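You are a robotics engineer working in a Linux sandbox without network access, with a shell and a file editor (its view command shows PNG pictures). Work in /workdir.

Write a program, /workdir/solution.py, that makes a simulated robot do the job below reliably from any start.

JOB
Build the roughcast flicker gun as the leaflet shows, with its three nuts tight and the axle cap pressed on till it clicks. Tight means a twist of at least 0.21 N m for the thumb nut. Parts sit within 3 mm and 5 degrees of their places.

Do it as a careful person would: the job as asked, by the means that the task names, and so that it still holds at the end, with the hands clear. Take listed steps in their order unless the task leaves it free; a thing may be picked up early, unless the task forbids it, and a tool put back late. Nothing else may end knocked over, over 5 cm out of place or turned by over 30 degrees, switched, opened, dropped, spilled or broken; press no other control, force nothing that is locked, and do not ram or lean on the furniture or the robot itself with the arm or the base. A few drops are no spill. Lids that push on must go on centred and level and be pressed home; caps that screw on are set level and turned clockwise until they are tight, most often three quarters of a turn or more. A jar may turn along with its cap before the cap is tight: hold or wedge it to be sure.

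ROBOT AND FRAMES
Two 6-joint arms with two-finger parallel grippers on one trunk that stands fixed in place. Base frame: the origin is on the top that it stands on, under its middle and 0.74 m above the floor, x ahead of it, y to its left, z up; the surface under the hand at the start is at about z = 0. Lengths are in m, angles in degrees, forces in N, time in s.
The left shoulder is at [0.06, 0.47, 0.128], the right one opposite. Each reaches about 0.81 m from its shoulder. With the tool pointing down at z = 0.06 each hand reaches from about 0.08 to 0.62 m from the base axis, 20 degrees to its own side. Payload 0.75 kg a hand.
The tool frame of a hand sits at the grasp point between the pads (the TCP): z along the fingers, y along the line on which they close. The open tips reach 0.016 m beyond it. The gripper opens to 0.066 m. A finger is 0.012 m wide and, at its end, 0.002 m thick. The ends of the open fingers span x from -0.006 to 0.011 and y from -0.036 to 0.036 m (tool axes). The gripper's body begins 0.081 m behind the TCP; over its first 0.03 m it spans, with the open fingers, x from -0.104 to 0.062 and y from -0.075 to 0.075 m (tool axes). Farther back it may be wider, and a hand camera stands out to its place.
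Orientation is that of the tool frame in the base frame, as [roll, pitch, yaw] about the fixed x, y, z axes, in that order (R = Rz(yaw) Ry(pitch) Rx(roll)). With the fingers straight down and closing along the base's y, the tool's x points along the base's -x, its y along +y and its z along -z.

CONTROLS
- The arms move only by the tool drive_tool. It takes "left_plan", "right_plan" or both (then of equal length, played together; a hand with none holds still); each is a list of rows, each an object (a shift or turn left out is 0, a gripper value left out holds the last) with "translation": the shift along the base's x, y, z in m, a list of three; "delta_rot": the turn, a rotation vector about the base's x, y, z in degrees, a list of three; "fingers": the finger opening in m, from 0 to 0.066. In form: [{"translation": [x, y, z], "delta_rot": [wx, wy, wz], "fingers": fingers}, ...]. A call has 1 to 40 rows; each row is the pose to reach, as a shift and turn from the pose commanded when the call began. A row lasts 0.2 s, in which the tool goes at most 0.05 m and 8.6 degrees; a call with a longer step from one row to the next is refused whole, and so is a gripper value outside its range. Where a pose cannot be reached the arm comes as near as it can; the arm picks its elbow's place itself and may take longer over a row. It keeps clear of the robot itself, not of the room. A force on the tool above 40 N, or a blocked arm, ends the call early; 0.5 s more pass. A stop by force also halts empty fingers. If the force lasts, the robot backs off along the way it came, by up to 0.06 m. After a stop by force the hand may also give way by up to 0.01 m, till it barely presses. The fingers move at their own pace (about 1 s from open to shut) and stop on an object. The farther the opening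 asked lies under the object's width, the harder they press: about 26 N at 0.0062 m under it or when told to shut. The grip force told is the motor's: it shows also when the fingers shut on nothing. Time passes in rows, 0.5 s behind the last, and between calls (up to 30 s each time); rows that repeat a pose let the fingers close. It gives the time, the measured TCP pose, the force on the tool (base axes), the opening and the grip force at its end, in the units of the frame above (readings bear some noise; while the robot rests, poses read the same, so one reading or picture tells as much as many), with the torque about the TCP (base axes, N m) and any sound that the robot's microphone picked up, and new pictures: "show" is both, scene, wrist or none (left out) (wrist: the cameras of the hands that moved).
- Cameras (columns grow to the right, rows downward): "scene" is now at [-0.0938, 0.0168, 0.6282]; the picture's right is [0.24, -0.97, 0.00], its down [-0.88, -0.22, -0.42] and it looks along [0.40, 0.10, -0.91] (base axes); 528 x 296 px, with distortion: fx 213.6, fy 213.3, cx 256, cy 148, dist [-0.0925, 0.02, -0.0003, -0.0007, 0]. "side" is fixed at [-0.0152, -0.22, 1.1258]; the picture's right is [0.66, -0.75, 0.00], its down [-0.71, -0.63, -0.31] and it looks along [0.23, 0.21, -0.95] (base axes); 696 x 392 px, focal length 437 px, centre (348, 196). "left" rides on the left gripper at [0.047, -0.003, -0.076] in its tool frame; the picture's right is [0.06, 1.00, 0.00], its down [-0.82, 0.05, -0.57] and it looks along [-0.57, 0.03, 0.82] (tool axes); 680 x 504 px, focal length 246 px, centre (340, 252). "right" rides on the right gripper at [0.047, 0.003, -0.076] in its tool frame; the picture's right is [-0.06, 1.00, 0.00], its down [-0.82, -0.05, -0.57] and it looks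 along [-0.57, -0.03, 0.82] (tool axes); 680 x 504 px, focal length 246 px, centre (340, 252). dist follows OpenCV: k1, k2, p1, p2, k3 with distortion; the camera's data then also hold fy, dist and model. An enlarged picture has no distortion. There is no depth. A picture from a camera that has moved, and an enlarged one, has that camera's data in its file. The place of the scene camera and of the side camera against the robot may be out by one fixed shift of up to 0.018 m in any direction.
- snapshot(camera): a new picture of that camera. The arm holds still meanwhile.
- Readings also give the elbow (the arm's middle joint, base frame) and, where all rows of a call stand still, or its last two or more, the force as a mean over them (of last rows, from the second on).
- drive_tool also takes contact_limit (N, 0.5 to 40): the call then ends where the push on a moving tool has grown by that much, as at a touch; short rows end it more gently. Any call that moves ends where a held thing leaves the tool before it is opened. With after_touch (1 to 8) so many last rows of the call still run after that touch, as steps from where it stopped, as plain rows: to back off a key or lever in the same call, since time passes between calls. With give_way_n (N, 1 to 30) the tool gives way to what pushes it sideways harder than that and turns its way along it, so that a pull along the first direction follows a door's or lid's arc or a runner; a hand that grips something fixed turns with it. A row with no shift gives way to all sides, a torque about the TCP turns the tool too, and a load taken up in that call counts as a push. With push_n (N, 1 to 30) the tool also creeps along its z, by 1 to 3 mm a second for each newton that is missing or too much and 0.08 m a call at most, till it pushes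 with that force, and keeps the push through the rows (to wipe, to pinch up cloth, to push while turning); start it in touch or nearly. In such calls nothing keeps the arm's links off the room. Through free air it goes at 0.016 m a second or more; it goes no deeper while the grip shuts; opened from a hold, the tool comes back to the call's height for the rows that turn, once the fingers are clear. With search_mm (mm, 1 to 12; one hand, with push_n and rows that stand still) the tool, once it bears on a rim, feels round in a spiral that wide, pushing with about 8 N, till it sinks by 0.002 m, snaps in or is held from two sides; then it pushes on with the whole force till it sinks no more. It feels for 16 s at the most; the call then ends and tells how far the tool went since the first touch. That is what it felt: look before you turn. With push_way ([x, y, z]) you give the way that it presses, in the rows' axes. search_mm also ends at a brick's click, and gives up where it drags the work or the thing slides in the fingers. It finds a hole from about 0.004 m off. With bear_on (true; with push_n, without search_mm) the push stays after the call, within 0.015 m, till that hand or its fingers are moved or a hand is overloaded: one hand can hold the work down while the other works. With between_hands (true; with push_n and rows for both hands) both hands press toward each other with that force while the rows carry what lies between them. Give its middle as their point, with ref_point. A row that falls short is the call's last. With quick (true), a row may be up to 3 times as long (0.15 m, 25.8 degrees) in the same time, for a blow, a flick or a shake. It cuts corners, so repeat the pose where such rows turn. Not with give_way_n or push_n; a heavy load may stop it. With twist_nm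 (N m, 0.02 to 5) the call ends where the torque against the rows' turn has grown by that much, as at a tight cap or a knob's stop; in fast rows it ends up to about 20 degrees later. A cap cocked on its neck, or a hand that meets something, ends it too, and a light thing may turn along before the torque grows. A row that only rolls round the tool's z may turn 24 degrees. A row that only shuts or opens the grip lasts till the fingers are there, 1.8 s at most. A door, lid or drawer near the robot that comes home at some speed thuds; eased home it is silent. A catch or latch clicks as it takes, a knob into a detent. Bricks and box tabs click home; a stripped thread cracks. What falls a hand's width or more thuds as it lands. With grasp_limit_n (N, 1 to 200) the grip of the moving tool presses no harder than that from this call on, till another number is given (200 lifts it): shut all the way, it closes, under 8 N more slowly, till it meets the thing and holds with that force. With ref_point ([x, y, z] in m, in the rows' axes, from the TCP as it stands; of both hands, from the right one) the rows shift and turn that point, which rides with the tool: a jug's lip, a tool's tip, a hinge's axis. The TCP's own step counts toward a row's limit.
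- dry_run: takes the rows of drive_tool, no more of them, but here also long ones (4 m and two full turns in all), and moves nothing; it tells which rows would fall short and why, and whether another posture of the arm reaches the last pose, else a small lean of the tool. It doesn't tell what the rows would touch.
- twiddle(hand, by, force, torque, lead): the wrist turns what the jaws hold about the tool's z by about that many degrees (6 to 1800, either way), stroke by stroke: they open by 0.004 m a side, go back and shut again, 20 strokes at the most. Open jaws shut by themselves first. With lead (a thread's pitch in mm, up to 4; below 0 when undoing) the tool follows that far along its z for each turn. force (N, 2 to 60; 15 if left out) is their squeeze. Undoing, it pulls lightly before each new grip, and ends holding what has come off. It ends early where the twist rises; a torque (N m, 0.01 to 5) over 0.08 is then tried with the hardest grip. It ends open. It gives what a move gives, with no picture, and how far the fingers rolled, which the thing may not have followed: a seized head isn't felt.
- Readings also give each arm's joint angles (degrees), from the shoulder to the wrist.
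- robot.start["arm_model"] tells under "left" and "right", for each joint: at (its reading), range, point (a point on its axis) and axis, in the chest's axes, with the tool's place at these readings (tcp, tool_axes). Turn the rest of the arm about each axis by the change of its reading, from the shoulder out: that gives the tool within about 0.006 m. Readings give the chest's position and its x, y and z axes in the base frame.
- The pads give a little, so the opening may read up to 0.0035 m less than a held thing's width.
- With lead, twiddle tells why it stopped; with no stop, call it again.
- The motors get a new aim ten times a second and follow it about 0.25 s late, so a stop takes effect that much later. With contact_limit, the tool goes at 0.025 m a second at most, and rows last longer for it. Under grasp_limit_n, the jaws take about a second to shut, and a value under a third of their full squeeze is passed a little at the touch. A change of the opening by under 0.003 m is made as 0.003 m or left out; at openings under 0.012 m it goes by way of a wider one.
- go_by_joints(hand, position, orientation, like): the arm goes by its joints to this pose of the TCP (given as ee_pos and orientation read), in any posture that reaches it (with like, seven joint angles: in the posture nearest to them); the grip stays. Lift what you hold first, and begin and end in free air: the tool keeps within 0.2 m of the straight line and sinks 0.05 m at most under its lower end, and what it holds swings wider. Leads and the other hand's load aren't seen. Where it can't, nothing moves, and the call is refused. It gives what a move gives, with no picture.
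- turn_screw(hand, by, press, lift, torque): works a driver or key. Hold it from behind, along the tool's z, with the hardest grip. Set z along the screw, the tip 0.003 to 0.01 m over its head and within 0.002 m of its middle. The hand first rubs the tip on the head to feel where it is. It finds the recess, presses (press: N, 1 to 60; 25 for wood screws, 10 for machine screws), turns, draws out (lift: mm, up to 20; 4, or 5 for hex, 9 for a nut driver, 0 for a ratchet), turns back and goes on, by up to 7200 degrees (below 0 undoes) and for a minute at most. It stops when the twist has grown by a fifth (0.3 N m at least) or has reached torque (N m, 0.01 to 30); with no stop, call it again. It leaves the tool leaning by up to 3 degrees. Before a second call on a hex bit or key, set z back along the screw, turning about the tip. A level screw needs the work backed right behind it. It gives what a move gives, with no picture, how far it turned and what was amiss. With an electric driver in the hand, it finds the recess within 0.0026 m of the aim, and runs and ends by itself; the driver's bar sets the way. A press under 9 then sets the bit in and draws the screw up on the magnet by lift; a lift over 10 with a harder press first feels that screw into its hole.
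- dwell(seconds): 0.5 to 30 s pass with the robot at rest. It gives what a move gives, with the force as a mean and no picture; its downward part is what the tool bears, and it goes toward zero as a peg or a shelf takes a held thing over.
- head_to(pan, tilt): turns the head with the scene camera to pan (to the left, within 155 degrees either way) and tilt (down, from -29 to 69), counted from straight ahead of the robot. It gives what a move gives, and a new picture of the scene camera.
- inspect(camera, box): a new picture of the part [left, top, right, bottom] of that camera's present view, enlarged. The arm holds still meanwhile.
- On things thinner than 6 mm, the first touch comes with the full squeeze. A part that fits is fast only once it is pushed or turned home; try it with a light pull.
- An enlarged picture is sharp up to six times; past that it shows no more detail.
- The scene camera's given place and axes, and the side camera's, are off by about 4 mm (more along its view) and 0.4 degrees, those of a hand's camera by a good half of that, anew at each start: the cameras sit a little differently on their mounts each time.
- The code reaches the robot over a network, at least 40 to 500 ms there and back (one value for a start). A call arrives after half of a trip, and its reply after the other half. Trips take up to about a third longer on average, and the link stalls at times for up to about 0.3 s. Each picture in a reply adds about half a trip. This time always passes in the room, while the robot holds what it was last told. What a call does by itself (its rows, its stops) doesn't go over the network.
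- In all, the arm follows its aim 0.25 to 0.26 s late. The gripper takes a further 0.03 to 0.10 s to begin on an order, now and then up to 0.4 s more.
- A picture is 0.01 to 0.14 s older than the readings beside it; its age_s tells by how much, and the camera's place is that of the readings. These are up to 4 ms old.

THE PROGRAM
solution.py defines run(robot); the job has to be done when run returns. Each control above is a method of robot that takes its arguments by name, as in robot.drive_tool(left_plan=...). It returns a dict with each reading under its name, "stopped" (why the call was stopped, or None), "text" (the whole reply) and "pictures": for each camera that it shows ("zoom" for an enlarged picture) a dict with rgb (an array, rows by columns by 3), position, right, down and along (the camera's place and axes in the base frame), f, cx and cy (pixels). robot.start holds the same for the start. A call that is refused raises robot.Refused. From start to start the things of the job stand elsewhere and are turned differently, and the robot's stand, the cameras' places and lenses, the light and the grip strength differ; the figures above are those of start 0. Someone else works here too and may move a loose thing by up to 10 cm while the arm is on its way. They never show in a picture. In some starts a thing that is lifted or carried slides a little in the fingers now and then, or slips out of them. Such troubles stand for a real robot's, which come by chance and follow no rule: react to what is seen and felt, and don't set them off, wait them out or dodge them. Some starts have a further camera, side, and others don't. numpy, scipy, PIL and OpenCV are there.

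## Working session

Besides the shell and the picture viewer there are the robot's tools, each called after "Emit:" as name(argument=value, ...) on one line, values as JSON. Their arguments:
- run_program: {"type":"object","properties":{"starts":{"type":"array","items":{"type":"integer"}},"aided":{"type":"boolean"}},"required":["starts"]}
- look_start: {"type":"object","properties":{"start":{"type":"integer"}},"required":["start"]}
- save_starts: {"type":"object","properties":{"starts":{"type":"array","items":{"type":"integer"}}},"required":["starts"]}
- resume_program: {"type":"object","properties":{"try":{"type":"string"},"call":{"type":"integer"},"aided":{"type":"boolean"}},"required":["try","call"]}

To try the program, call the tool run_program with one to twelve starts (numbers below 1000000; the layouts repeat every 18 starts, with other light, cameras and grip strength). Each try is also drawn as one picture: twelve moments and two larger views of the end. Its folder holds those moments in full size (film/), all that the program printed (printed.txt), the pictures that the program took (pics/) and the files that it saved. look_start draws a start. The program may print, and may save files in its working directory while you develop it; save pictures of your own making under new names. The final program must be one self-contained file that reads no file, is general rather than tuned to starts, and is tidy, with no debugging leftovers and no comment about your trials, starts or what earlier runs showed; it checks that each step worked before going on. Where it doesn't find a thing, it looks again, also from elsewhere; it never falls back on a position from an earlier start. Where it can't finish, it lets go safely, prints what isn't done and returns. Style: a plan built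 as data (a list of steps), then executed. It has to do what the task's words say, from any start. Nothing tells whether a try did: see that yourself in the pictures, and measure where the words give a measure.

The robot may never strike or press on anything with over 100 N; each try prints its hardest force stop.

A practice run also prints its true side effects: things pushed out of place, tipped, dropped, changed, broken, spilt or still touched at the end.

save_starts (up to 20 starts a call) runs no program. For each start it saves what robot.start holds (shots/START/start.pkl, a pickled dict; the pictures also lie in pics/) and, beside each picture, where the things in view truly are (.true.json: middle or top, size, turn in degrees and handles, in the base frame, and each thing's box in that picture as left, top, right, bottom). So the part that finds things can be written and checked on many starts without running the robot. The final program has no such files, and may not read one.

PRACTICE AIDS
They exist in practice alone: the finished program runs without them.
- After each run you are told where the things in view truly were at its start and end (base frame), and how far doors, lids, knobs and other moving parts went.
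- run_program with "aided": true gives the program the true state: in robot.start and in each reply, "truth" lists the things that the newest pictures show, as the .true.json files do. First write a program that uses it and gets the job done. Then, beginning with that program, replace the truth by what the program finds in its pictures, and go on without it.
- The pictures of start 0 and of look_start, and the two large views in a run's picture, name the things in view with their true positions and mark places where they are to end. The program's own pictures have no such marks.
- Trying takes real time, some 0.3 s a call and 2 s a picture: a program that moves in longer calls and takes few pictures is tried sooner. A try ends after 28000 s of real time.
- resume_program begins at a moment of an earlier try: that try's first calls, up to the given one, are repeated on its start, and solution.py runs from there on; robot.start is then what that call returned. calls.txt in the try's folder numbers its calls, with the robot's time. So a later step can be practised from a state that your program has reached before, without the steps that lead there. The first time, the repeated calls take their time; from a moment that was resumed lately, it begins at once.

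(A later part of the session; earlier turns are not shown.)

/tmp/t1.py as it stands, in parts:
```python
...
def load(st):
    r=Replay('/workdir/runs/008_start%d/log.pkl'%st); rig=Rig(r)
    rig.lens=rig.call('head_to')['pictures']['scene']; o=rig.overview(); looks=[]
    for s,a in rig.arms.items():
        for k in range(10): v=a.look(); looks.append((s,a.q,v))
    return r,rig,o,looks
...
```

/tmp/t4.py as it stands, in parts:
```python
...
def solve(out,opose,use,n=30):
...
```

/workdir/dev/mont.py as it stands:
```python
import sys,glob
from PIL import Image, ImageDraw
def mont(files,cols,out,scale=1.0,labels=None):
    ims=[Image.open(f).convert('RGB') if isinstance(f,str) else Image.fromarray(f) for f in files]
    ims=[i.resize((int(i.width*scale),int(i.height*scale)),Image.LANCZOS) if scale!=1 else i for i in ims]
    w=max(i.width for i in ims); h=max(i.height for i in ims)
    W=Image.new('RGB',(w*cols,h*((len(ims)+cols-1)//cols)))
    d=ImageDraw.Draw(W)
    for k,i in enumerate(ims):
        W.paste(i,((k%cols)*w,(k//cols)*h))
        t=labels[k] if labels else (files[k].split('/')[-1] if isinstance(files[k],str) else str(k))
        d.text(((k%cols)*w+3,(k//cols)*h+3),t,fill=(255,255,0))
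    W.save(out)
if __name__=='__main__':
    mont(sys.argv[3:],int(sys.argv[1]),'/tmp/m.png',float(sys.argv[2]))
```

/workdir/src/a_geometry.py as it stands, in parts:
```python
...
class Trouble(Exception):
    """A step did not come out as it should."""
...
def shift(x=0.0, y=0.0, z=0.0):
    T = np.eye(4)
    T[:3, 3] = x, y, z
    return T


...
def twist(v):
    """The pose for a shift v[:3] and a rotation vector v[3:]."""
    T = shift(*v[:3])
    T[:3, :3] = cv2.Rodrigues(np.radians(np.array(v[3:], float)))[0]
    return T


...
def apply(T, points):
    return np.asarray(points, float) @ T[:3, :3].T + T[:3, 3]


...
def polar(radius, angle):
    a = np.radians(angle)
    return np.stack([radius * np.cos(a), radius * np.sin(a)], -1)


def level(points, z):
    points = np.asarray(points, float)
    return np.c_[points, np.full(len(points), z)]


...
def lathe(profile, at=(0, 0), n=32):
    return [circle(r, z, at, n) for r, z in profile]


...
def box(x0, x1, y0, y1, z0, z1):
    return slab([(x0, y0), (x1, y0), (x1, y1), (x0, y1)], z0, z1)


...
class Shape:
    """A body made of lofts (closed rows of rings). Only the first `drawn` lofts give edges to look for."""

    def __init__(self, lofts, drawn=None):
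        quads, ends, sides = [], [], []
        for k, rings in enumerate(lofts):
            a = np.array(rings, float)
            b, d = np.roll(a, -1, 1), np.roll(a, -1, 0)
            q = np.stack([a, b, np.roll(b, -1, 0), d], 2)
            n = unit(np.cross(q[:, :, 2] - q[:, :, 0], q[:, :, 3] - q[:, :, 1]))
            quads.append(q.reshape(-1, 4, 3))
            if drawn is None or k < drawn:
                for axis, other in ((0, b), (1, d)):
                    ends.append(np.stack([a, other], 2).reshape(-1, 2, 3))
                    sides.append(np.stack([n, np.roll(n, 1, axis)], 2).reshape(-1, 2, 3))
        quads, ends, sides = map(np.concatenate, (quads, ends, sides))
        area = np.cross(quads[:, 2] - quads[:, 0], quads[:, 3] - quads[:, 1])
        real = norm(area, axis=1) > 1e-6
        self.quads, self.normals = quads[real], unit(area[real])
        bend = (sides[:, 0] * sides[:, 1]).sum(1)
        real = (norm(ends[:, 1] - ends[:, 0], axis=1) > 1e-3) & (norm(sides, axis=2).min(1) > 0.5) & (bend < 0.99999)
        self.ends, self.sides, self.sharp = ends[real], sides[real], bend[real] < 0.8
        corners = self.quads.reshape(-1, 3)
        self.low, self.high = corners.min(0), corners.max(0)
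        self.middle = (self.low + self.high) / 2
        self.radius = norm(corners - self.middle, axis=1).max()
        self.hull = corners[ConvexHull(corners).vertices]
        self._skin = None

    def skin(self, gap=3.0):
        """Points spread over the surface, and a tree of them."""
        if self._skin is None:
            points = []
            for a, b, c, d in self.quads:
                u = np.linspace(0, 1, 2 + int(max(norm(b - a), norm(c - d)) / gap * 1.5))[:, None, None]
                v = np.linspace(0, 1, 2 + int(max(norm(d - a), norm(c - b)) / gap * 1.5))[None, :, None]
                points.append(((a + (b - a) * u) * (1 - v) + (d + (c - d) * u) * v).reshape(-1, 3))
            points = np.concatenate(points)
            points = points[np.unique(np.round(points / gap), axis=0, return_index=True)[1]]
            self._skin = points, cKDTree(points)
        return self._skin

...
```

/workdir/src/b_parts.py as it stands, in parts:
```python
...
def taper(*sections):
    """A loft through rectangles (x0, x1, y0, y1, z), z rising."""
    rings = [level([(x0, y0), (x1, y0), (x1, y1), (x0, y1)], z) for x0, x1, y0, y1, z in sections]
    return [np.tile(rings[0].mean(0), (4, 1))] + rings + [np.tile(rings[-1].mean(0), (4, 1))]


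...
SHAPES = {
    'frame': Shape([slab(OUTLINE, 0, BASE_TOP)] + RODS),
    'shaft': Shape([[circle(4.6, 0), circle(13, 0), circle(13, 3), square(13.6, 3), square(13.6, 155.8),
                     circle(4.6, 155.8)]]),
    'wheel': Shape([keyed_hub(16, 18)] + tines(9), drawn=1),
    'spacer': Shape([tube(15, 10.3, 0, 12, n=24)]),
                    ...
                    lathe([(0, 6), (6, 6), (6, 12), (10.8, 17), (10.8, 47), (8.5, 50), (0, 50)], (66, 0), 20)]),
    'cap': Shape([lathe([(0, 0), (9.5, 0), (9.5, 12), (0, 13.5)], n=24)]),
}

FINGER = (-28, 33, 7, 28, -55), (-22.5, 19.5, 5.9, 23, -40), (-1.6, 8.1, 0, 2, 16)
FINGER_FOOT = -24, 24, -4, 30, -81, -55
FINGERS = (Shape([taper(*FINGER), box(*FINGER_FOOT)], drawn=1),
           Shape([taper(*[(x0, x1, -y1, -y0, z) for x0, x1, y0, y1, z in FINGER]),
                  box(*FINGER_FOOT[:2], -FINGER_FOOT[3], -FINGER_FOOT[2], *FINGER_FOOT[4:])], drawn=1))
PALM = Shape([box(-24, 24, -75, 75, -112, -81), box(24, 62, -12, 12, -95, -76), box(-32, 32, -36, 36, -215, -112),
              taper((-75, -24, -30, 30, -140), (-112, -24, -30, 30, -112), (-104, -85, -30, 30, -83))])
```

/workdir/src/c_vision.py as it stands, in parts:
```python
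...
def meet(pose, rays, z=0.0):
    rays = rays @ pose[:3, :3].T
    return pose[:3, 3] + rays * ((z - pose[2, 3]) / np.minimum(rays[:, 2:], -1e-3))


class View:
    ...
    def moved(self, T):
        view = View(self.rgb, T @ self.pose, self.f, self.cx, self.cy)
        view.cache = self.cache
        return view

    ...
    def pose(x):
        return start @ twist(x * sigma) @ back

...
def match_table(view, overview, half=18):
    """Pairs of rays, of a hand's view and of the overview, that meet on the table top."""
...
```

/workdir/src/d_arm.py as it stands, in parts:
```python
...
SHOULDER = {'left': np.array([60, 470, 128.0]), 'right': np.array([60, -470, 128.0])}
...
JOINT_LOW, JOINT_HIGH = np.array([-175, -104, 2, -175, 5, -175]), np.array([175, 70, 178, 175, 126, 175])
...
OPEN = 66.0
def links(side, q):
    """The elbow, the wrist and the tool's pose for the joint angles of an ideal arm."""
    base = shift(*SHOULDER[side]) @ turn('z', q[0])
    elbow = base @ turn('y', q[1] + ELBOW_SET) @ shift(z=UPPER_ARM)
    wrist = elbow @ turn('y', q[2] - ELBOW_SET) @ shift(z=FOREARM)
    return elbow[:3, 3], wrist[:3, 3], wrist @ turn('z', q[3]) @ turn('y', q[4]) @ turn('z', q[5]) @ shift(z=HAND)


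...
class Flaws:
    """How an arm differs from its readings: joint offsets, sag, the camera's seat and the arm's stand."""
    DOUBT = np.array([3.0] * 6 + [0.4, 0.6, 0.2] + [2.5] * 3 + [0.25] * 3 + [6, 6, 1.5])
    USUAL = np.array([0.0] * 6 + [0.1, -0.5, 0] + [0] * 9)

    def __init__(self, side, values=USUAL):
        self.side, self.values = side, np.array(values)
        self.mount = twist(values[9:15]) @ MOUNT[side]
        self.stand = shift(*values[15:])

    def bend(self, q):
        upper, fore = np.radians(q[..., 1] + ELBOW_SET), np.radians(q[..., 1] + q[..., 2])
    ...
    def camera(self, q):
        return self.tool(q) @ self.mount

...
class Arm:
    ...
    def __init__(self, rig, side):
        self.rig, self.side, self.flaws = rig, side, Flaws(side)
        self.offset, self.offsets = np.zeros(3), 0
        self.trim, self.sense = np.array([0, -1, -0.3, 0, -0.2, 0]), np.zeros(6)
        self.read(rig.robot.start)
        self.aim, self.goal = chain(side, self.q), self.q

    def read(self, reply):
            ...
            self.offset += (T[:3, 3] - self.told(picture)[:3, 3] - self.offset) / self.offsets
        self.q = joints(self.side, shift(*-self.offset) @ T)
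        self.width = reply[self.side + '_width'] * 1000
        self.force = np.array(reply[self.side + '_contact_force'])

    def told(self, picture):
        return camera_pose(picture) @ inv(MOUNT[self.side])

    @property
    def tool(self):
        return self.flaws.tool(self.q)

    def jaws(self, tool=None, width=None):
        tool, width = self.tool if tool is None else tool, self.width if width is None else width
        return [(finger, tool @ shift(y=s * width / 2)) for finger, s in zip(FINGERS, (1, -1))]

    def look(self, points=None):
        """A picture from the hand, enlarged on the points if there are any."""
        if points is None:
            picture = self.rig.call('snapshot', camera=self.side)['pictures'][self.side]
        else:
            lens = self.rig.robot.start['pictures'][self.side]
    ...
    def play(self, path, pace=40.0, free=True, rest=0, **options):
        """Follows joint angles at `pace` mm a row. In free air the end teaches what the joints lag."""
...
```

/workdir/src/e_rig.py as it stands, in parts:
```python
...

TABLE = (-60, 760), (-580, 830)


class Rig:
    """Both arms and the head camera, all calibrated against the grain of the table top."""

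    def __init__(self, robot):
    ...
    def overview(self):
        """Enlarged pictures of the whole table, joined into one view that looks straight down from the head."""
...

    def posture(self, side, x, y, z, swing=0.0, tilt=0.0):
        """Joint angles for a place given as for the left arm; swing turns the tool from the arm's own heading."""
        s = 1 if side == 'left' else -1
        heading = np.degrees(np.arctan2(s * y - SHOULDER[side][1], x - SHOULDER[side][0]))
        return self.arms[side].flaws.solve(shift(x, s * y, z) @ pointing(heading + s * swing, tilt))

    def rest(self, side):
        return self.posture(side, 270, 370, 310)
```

```bash
cd /workdir; python3 - <<'E'
s=open('src/d_arm.py').read()
s=s.replace("[2.5] * 3 + [0.25] * 3 + [6, 6, 1.5])","[2.0] * 3 + [0.25] * 3 + [4, 4, 1.5, 0.4, 0.4])")
s=s.replace("[0.1, -0.5, 0] + [0] * 9)","[0.1, -0.5, 0] + [0] * 11)")
s=s.replace("self.stand = shift(*values[15:])","self.stand = shift(*SHOULDER[side]) @ twist([*values[15:], 0]) @ shift(*-SHOULDER[side])")
s=s.replace("np.array([0, -1, -0.3, 0, -0.2, 0])","np.array([0, -0.8, -0.65, 0, -0.1, 0])")
open('src/d_arm.py','w').write(s)

s=open('src/a_geometry.py').read()
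s=s.replace("def __init__(self, lofts, drawn=None):","def __init__(self, lofts, drawn=None, gap=3.0):")
s=s.replace("        self._skin = None\n","        self.gap, self._skin = gap, None\n")
s=s.replace('''    def skin(self, gap=3.0):
        """Points spread over the surface, and a tree of them."""
        if self._skin is None:
            points = []
''','''    @property
    def skin(self):
        """Points spread over the surface."""
        if self._skin is None:
            points, gap = [], self.gap
''')
s=s.replace('''            points = points[np.unique(np.round(points / gap), axis=0, return_index=True)[1]]
            self._skin = points, cKDTree(points)
''','''            self._skin = points[np.unique(np.round(points / gap), axis=0, return_index=True)[1]]
''')
open('src/a_geometry.py','w').write(s)

s=open('src/b_parts.py').read()
s=s.replace("(-104, -85, -30, 30, -83))])","(-104, -85, -30, 30, -83))], gap=7)")
s=s.replace("    'cap': Shape([lathe([(0, 0), (9.5, 0), (9.5, 12), (0, 13.5)], n=24)]),\n","""    'cap': Shape([lathe([(0, 0), (9.5, 0), (9.5, 12), (0, 13.5)], n=24)]),
    'rack': Shape([box(-30, 30, -100, 100, 0, 14)] + [lathe([(0, 14), (3, 14), (3, 44), (0, 44)], (0, y), 8)
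                                                       for y in (-65, 0, 65)], drawn=1),
    'leaflet': Shape([taper((0, 8, -212, 212, 0), (149, 157, -212, 212, 257))], gap=8),
    'post': Shape([lathe([(0, 0), (52, 0), (52, 12), (45, 14), (45, 600), (0, 600)], n=16)], gap=8),
""")
open('src/b_parts.py','w').write(s)

s=open('src/e_rig.py').read()
s=s.replace('''TABLE = (-60, 760), (-580, 830)
''','''TABLE = (-60, 760), (-580, 830)
HEAD_DOUBT = np.array([10, 10, 10, 0.4, 0.4, 0.4])
CALIBRATION = [(360, 380, 240, -20, 20), (300, 200, 235, 0, 0), (200, 150, 235, -50, 0), (330, 90, 240, 90, 0),
               (310, 100, 240, 155, 0), (330, 50, 240, 150, -30), (240, 30, 300, -20, 25), (230, 60, 235, 25, 15),
               (300, 110, 240, -100, 0), (240, 240, 230, -160, 0)]
''')
s=s.replace('''    def posture(self''','''    def calibrate(self, overview):
        """Fits the flaws of both arms and of the head so that all cameras see the table's grain in one place."""
        sightings, x = [], np.zeros(6 + 2 * len(Flaws.DOUBT))
        eye = shift(*overview.pose[:3, 3])

        def unpack(x):
            values = Flaws.USUAL + Flaws.DOUBT * x[6:].reshape(2, -1)
            return eye @ twist(x[:6] * HEAD_DOUBT) @ inv(eye), {s: Flaws(s, v) for s, v in zip(SHOULDER, values)}

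        def misses(x):
            head, flaws = unpack(x)
            return np.array([(meet(flaws[side].camera(q), own) - meet(head @ overview.pose, other))[:, :2]
                             for side, q, own, other in sightings])

        for side, arm in self.arms.items():
            for place in CALIBRATION:
                arm.play([self.posture(side, *place)], rest=1)
                rays = match_table(arm.look(), overview)
                if rays:
                    some = np.linspace(0, len(rays[0]) - 1, 40).astype(int)
                    sightings.append((side, arm.q, rays[0][some], rays[1][some]))
            arm.play([self.rest(side)])
        while min(sum(s[0] == side for s in sightings) for side in SHOULDER) >= 5:
            x = least_squares(lambda x: np.r_[misses(x).ravel(), x], x, method='lm').x
            errors = norm(misses(x), axis=2).mean(1)
            if errors.max() < 1.2:
                self.head_flaw, flaws = unpack(x)
                for side, arm in self.arms.items():
                    arm.flaws = flaws[side]
                return overview.moved(self.head_flaw)
            sightings.pop(errors.argmax())
        raise Trouble('the cameras could not be matched to each other')

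    def posture(self''')
open('src/e_rig.py','w').write(s)
E
python3 - <<'E'
import json,glob
for st in range(18):
    f=glob.glob('/workdir/shots/%d/pics/*scene.true.json'%st)[0]; t=json.load(open(f))
    t=t if isinstance(t,list) else t.get('things',t)
    d={x['name']:x for x in t}
    print(st,[(k[:6],[round(v*1000) for v in d[k]['centre']],d[k]['yaw']) for k in d if any(w in k for w in('frame','handle','hood','upper','crank'))], set(d)-{'flicker gun frame','square shaft','spring comb wheel','nylon spacer','flicker bar','wooden carrying handle','curved hood','upper side plate','crank','thumb nut'})
E
```

```text
0 [('flicke', [300, 55, 85], -80.0), ('wooden', [378, 436, 70], 104.0), ('curved', [379, -230, 56], -90.0), ('upper ', [380, 294, 13], -94.0), ('crank', [439, 8, 25], -86.0)] set()
1 [('flicke', [363, 40, 85], -88.0), ('wooden', [356, 526, 56], 104.0), ('curved', [544, -375, 56], -94.0), ('upper ', [423, 304, 13], -90.0), ('crank', [489, 78, 25], -93.0)] set()
2 [('flicke', [342, 35, 85], -88.0), ('wooden', [427, 540, 56], -144.0), ('curved', [423, -281, 56], -84.0), ('upper ', [558, 365, 13], -105.0), ('crank', [481, 72, 25], -83.0)] set()
3 [('flicke', [342, 25, 85], -85.0), ('wooden', [373, 503, 56], -58.0), ('curved', [398, -268, 56], 76.0), ('upper ', [439, 291, 13], -90.0), ('crank', [492, 26, 25], -98.0)] set()
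4 [('flicke', [343, 41, 85], -93.0), ('wooden', [573, 292, 56], 170.0), ('curved', [425, -237, 56], -86.0), ('upper ', [439, 291, 13], -90.0), ('crank', [485, -55, 25], -95.0)] set()
5 [('flicke', [357, 43, 85], -85.0), ('wooden', [301, 353, 56], -158.0), ('curved', [412, -161, 56], -89.0), ('upper ', [428, 277, 13], -90.0), ('crank', [498, 23, 25], -88.0)] set()
6 [('flicke', [335, 44, 85], -82.0), ('wooden', [259, 511, 56], 159.0), ('curved', [357, -211, 56], 179.0), ('upper ', [439, 290, 13], -90.0), ('crank', [496, 0, 25], -85.0)] set()
7 [('flicke', [277, 42, 85], -93.0), ('wooden', [193, 442, 56], -49.0), ('curved', [365, -222, 56], -91.0), ('upper ', [383, 278, 13], -92.0), ('crank', [438, 10, 25], -93.0)] set()
8 [('flicke', [360, 33, 85], -93.0), ('wooden', [304, 551, 56], -102.0), ('curved', [432, -204, 56], -88.0), ('upper ', [429, 289, 13], -88.0), ('crank', [498, 60, 25], -92.0)] set()
9 [('flicke', [345, 144, 85], -85.0), ('wooden', [285, 635, 56], -37.0), ('curved', [429, -130, 56], -90.0), ('upper ', [431, 408, 13], -90.0), ('crank', [489, 45, 25], -83.0)] set()
10 [('flicke', [311, 33, 85], -86.0), ('wooden', [382, 519, 56], 67.0), ('curved', [431, -210, 56], -88.0), ('upper ', [607, 360, 13], -180.0), ('crank', [457, 196, 25], -21.0)] set()
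11 [('flicke', [317, 138, 85], -86.0), ('wooden', [322, 646, 56], -37.0), ('curved', [489, -287, 56], -33.0), ('upper ', [428, 384, 13], -91.0), ('crank', [490, 150, 25], -94.0)] set()
12 [('flicke', [319, 144, 85], -97.0), ('wooden', [236, 559, 56], 120.0), ('curved', [420, -105, 56], -84.0), ('upper ', [426, 374, 13], -93.0), ('crank', [473, 92, 25], -80.0)] set()
13 [('flicke', [372, 39, 85], -83.0), ('wooden', [471, 542, 29], -2.0), ('curved', [429, -206, 56], -87.0), ('upper ', [424, 296, 13], -92.0), ('crank', [584, 277, 25], 142.0)] set()
14 [('flicke', [354, 34, 85], -92.0), ('wooden', [478, 449, 70], 80.0), ('curved', [423, -195, 56], -87.0), ('upper ', [439, 291, 13], -90.0), ('crank', [491, 49, 25], -89.0)] set()
15 [('flicke', [341, 43, 85], -84.0), ('wooden', [563, 360, 56], -178.0), ('curved', [426, -259, 56], -97.0), ('upper ', [423, 281, 13], -91.0), ('crank', [485, -7, 25], -90.0)] set()
16 [('flicke', [337, 31, 85], -91.0), ('wooden', [531, 483, 56], 34.0), ('curved', [563, -359, 56], 87.0), ('upper ', [439, 290, 13], -90.0), ('crank', [468, -57, 25], -101.0)] set()
17 [('flicke', [340, 39, 85], -93.0), ('wooden', [341, 534, 56], -57.0), ('curved', [538, -419, 56], -106.0), ('upper ', [433, 284, 13], -92.0), ('crank', [478, 76, 25], -98.0)] set()
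```

View /workdir/runs/008_start5/film.png

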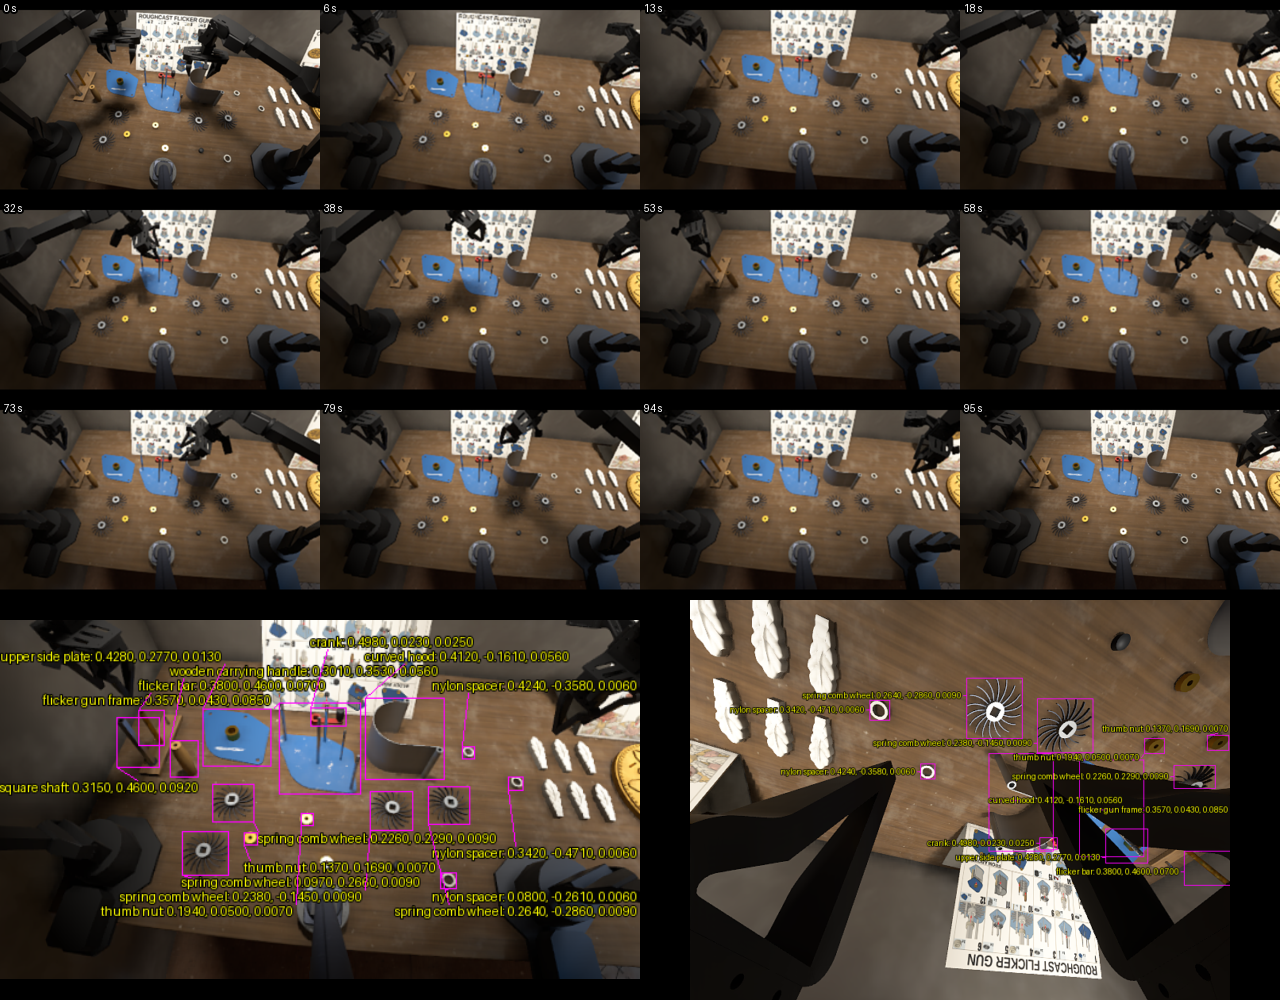

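```bash
cd /workdir; python3 - <<'E'
import json,glob,cv2,numpy as np
ims=[]
for st in (13,8,11,14):
    f=glob.glob('/workdir/shots/%d/pics/*scene.true.json'%st)[0]; t=json.load(open(f))
    t=t if isinstance(t,list) else t.get('things',t)
    print([x for x in t if 'handle' in x['name']], glob.glob('/workdir/shots/%d/pics/*.png'%st))
    import pickle
    s=pickle.load(open('/workdir/shots/%d/start.pkl'%st,'rb'))
    im=s['pictures']['scene']['rgb'][:200,:240]; ims.append(cv2.resize((255*(im/255.)**0.7).astype(np.uint8),None,fx=2.5,fy=2.5,interpolation=cv2.INTER_CUBIC))
cv2.imwrite('/tmp/m.png',np.vstack([np.hstack(ims[:2]),np.hstack(ims[2:])])[...,::-1])
E
```

```text
[{'name': 'wooden carrying handle', 'centre': [0.471, 0.542, 0.029], 'size': [0.031, 0.031, 0.113], 'yaw': -2.0, 'tilt': 78, 'foot_top_z': [-0.001, 0.058], 'box': [72, 110, 110, 121]}] ['/workdir/shots/13/pics/000_scene.png', '/workdir/shots/13/pics/000_left.png', '/workdir/shots/13/pics/000_right.png', '/workdir/shots/13/pics/000_side.png']
[{'name': 'wooden carrying handle', 'centre': [0.304, 0.551, 0.056], 'size': [0.031, 0.031, 0.113], 'yaw': -102.0, 'tilt': 0, 'foot_top_z': [0.0, 0.113], 'box': [41, 92, 76, 126]}] ['/workdir/shots/8/pics/000_scene.png', '/workdir/shots/8/pics/000_left.png', '/workdir/shots/8/pics/000_right.png', '/workdir/shots/8/pics/000_side.png']
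[{'name': 'wooden carrying handle', 'centre': [0.322, 0.646, 0.056], 'size': [0.031, 0.031, 0.113], 'yaw': -37.0, 'tilt': 0, 'foot_top_z': [0.0, 0.113], 'box': [80, 73, 107, 106]}] ['/workdir/shots/11/pics/000_scene.png', '/workdir/shots/11/pics/000_left.png', '/workdir/shots/11/pics/000_right.png', '/workdir/shots/11/pics/000_side.png']
[{'name': 'wooden carrying handle', 'centre': [0.478, 0.449, 0.07], 'size': [0.031, 0.031, 0.113], 'yaw': 80.0, 'tilt': 0, 'foot_top_z': [0.014, 0.127], 'box': [120, 63, 143, 95]}] ['/workdir/shots/14/pics/000_scene.png', '/workdir/shots/14/pics/000_left.png', '/workdir/shots/14/pics/000_right.png', '/workdir/shots/14/pics/000_side.png']
```

View /tmp/m.png

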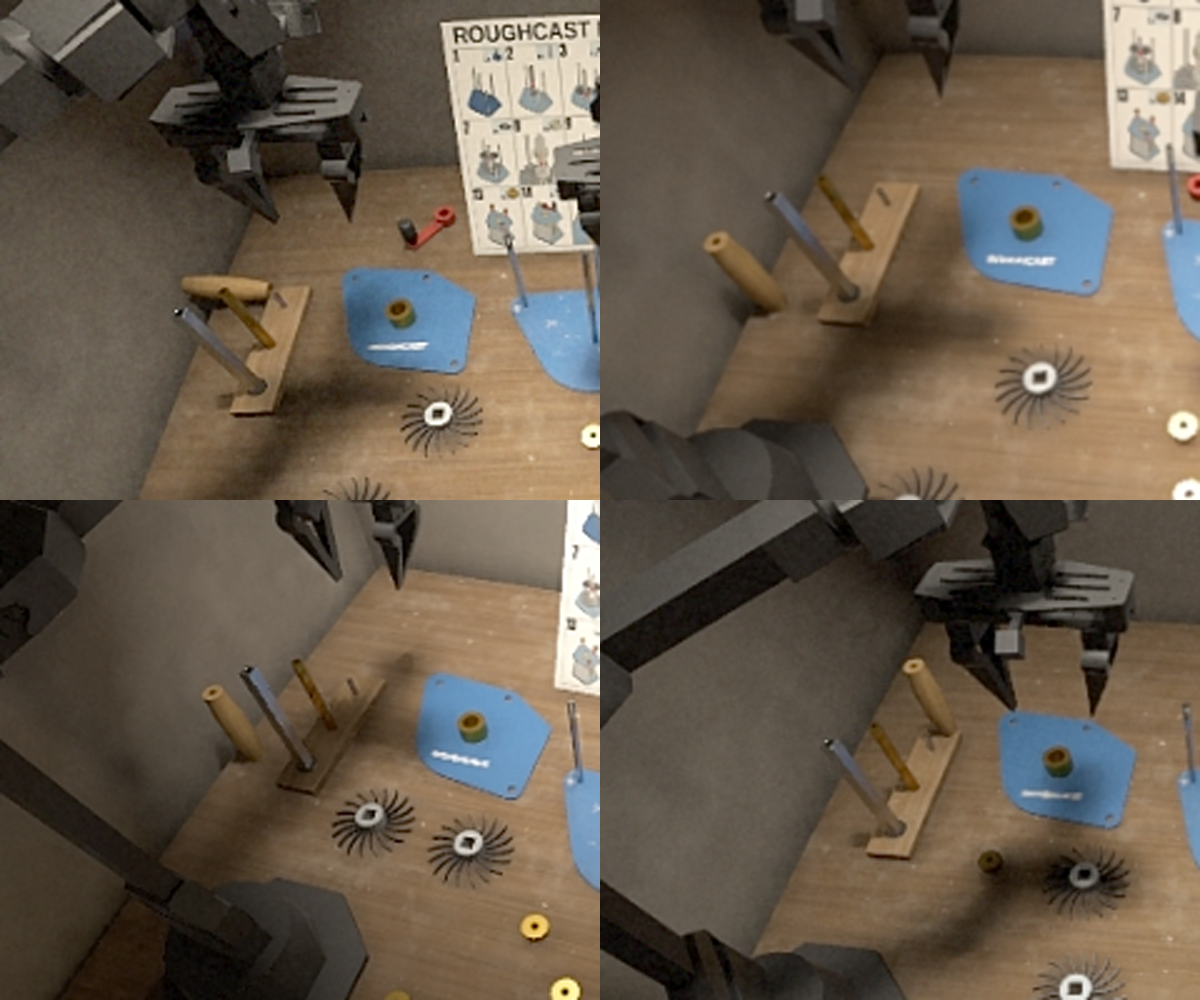

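```bash
cd /workdir; cat > src/g_space.py <<'E'
# ---------------------------------------------------------------- free space

PAD = np.array([2.5, 0, 11])


class Thing:
    def __init__(self, kind, pose):
        self.kind, self.shape, self.pose, self.seat = kind, SHAPES[kind], pose, None

    @property
    def body(self):
        return self.shape, self.pose

    @property
    def points(self):
        return apply(self.pose, self.shape.skin)


def hand_points(width):
    return np.concatenate([FINGERS[0].skin[::2] + (0, width / 2, 0), FINGERS[1].skin[::2] - (0, width / 2, 0), PALM.skin])


class Space:
    """What an arm has to keep clear of: things, walls and the other hand."""

    def __init__(self, arm, things, walls):
        other = next(a for a in arm.rig.arms.values() if a is not arm)
        stands = [level(polar(r, np.arange(0, 360, 6)) + at[:2], z) for at in SHOULDER.values()
                  for r, z in ((110, 20), (70, 70))]
        self.arm, self.walls = arm, np.array(walls)
        self.tree = cKDTree(np.concatenate([t.points for t in things] + stands + [apply(other.tool, hand_points(OPEN))]))

    def gap(self, q, points, enough=20.0):
        """The least distance from the arm, with these points riding on its tool, to anything but the table."""
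        if not ((q > JOINT_LOW) & (q < JOINT_HIGH)).all():
            return -np.inf
        elbow, wrist, _ = links(self.arm.side, q)
        limb, points = np.linspace(elbow, wrist, 10), apply(self.arm.flaws.tool(q), points)
        rough = min((self.walls - points[:, :2].max(0)).min(), (self.walls - limb[:, :2].max(0)).min() - 70,
                    self.tree.query(limb, distance_upper_bound=enough + 45)[0].min() - 45, points[:, 2].min() + enough - 1)
        return min(rough, self.tree.query(points, distance_upper_bound=enough)[0].min(), enough)

    def route(self, start, goal, points, margin=12.0, steady=None):
        """Postures that lead to the goal with the margin to spare. `steady` is a tool axis that should stay up."""
        flaws, rng = self.arm.flaws, np.random.default_rng(0)
        ends = [(q, min(self.gap(q, points) - 1, margin)) for q in (start, goal)]
        reach = np.array([550, 550, 420, 200, 220, 110]) * np.pi / 180

        def cost(*way):
            return sum(norm((b - a) * reach) for a, b in zip(way, way[1:]))

        def free(a, b):
            count = int(cost(a, b) / 14) + 2
            for k in rng.permutation(count):
                q = a + (b - a) * (k + 0.5) / count
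                tool = flaws.tool(q)
                near = min([margin] + [gap + 0.1 * cost(q, end) for end, gap in ends])
                if steady is not None and tool[2, :3] @ steady < 0.95:
                    return False
                if apply(tool, points)[:, 2].min() < near or self.gap(q, points, margin) < near:
                    return False
            return True

        if free(start, goal):
            return [goal]
        vias = []
        for share in np.r_[np.zeros(60), np.ones(60), rng.random(180)]:
            tool = flaws.tool(start + (goal - start) * share)
            tool[:3, 3] += rng.normal((0, 0, 70), (50, 50, 50)) * rng.uniform(0.3, 1.5)
            tool[2, 3] = max(tool[2, 3], flaws.tool(start)[2, 3] * (1 - share) + flaws.tool(goal)[2, 3] * share)
            q = flaws.solve(tool)
            if self.gap(q, points, margin + 5) >= margin + 5:
                vias.append(q)
        vias.sort(key=lambda q: cost(start, q, goal))
        out, back = [], []
        for q in vias:
            leaves, arrives = free(start, q), free(q, goal)
            if leaves and arrives:
                return [q, goal]
            out, back = out + [q] * leaves, back + [q] * arrives
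        for a, b in sorted(itertools.product(out, back), key=lambda ab: cost(start, *ab, goal))[:300]:
            if free(a, b):
                return [a, b, goal]
        raise Trouble('no free way for the %s arm' % self.arm.side)
E
cat > /tmp/t5.py <<'E'
exec(open('/workdir/dev/look.py').read())
print({k:len(s.skin) for k,s in SHAPES.items()},len(hand_points(30)),len(PALM.skin))
E
python3 /tmp/t5.py
```

```text
{'frame': 8229, 'shaft': 1152, 'wheel': 1760, 'spacer': 337, 'handle': 1816, 'bar': 912, 'hood': 7995, 'plate': 6776, 'nut': 368, 'crank': 1098, 'cap': 162, 'rack': 3705, 'leaflet': 3983, 'post': 3258} 3336 1718
```

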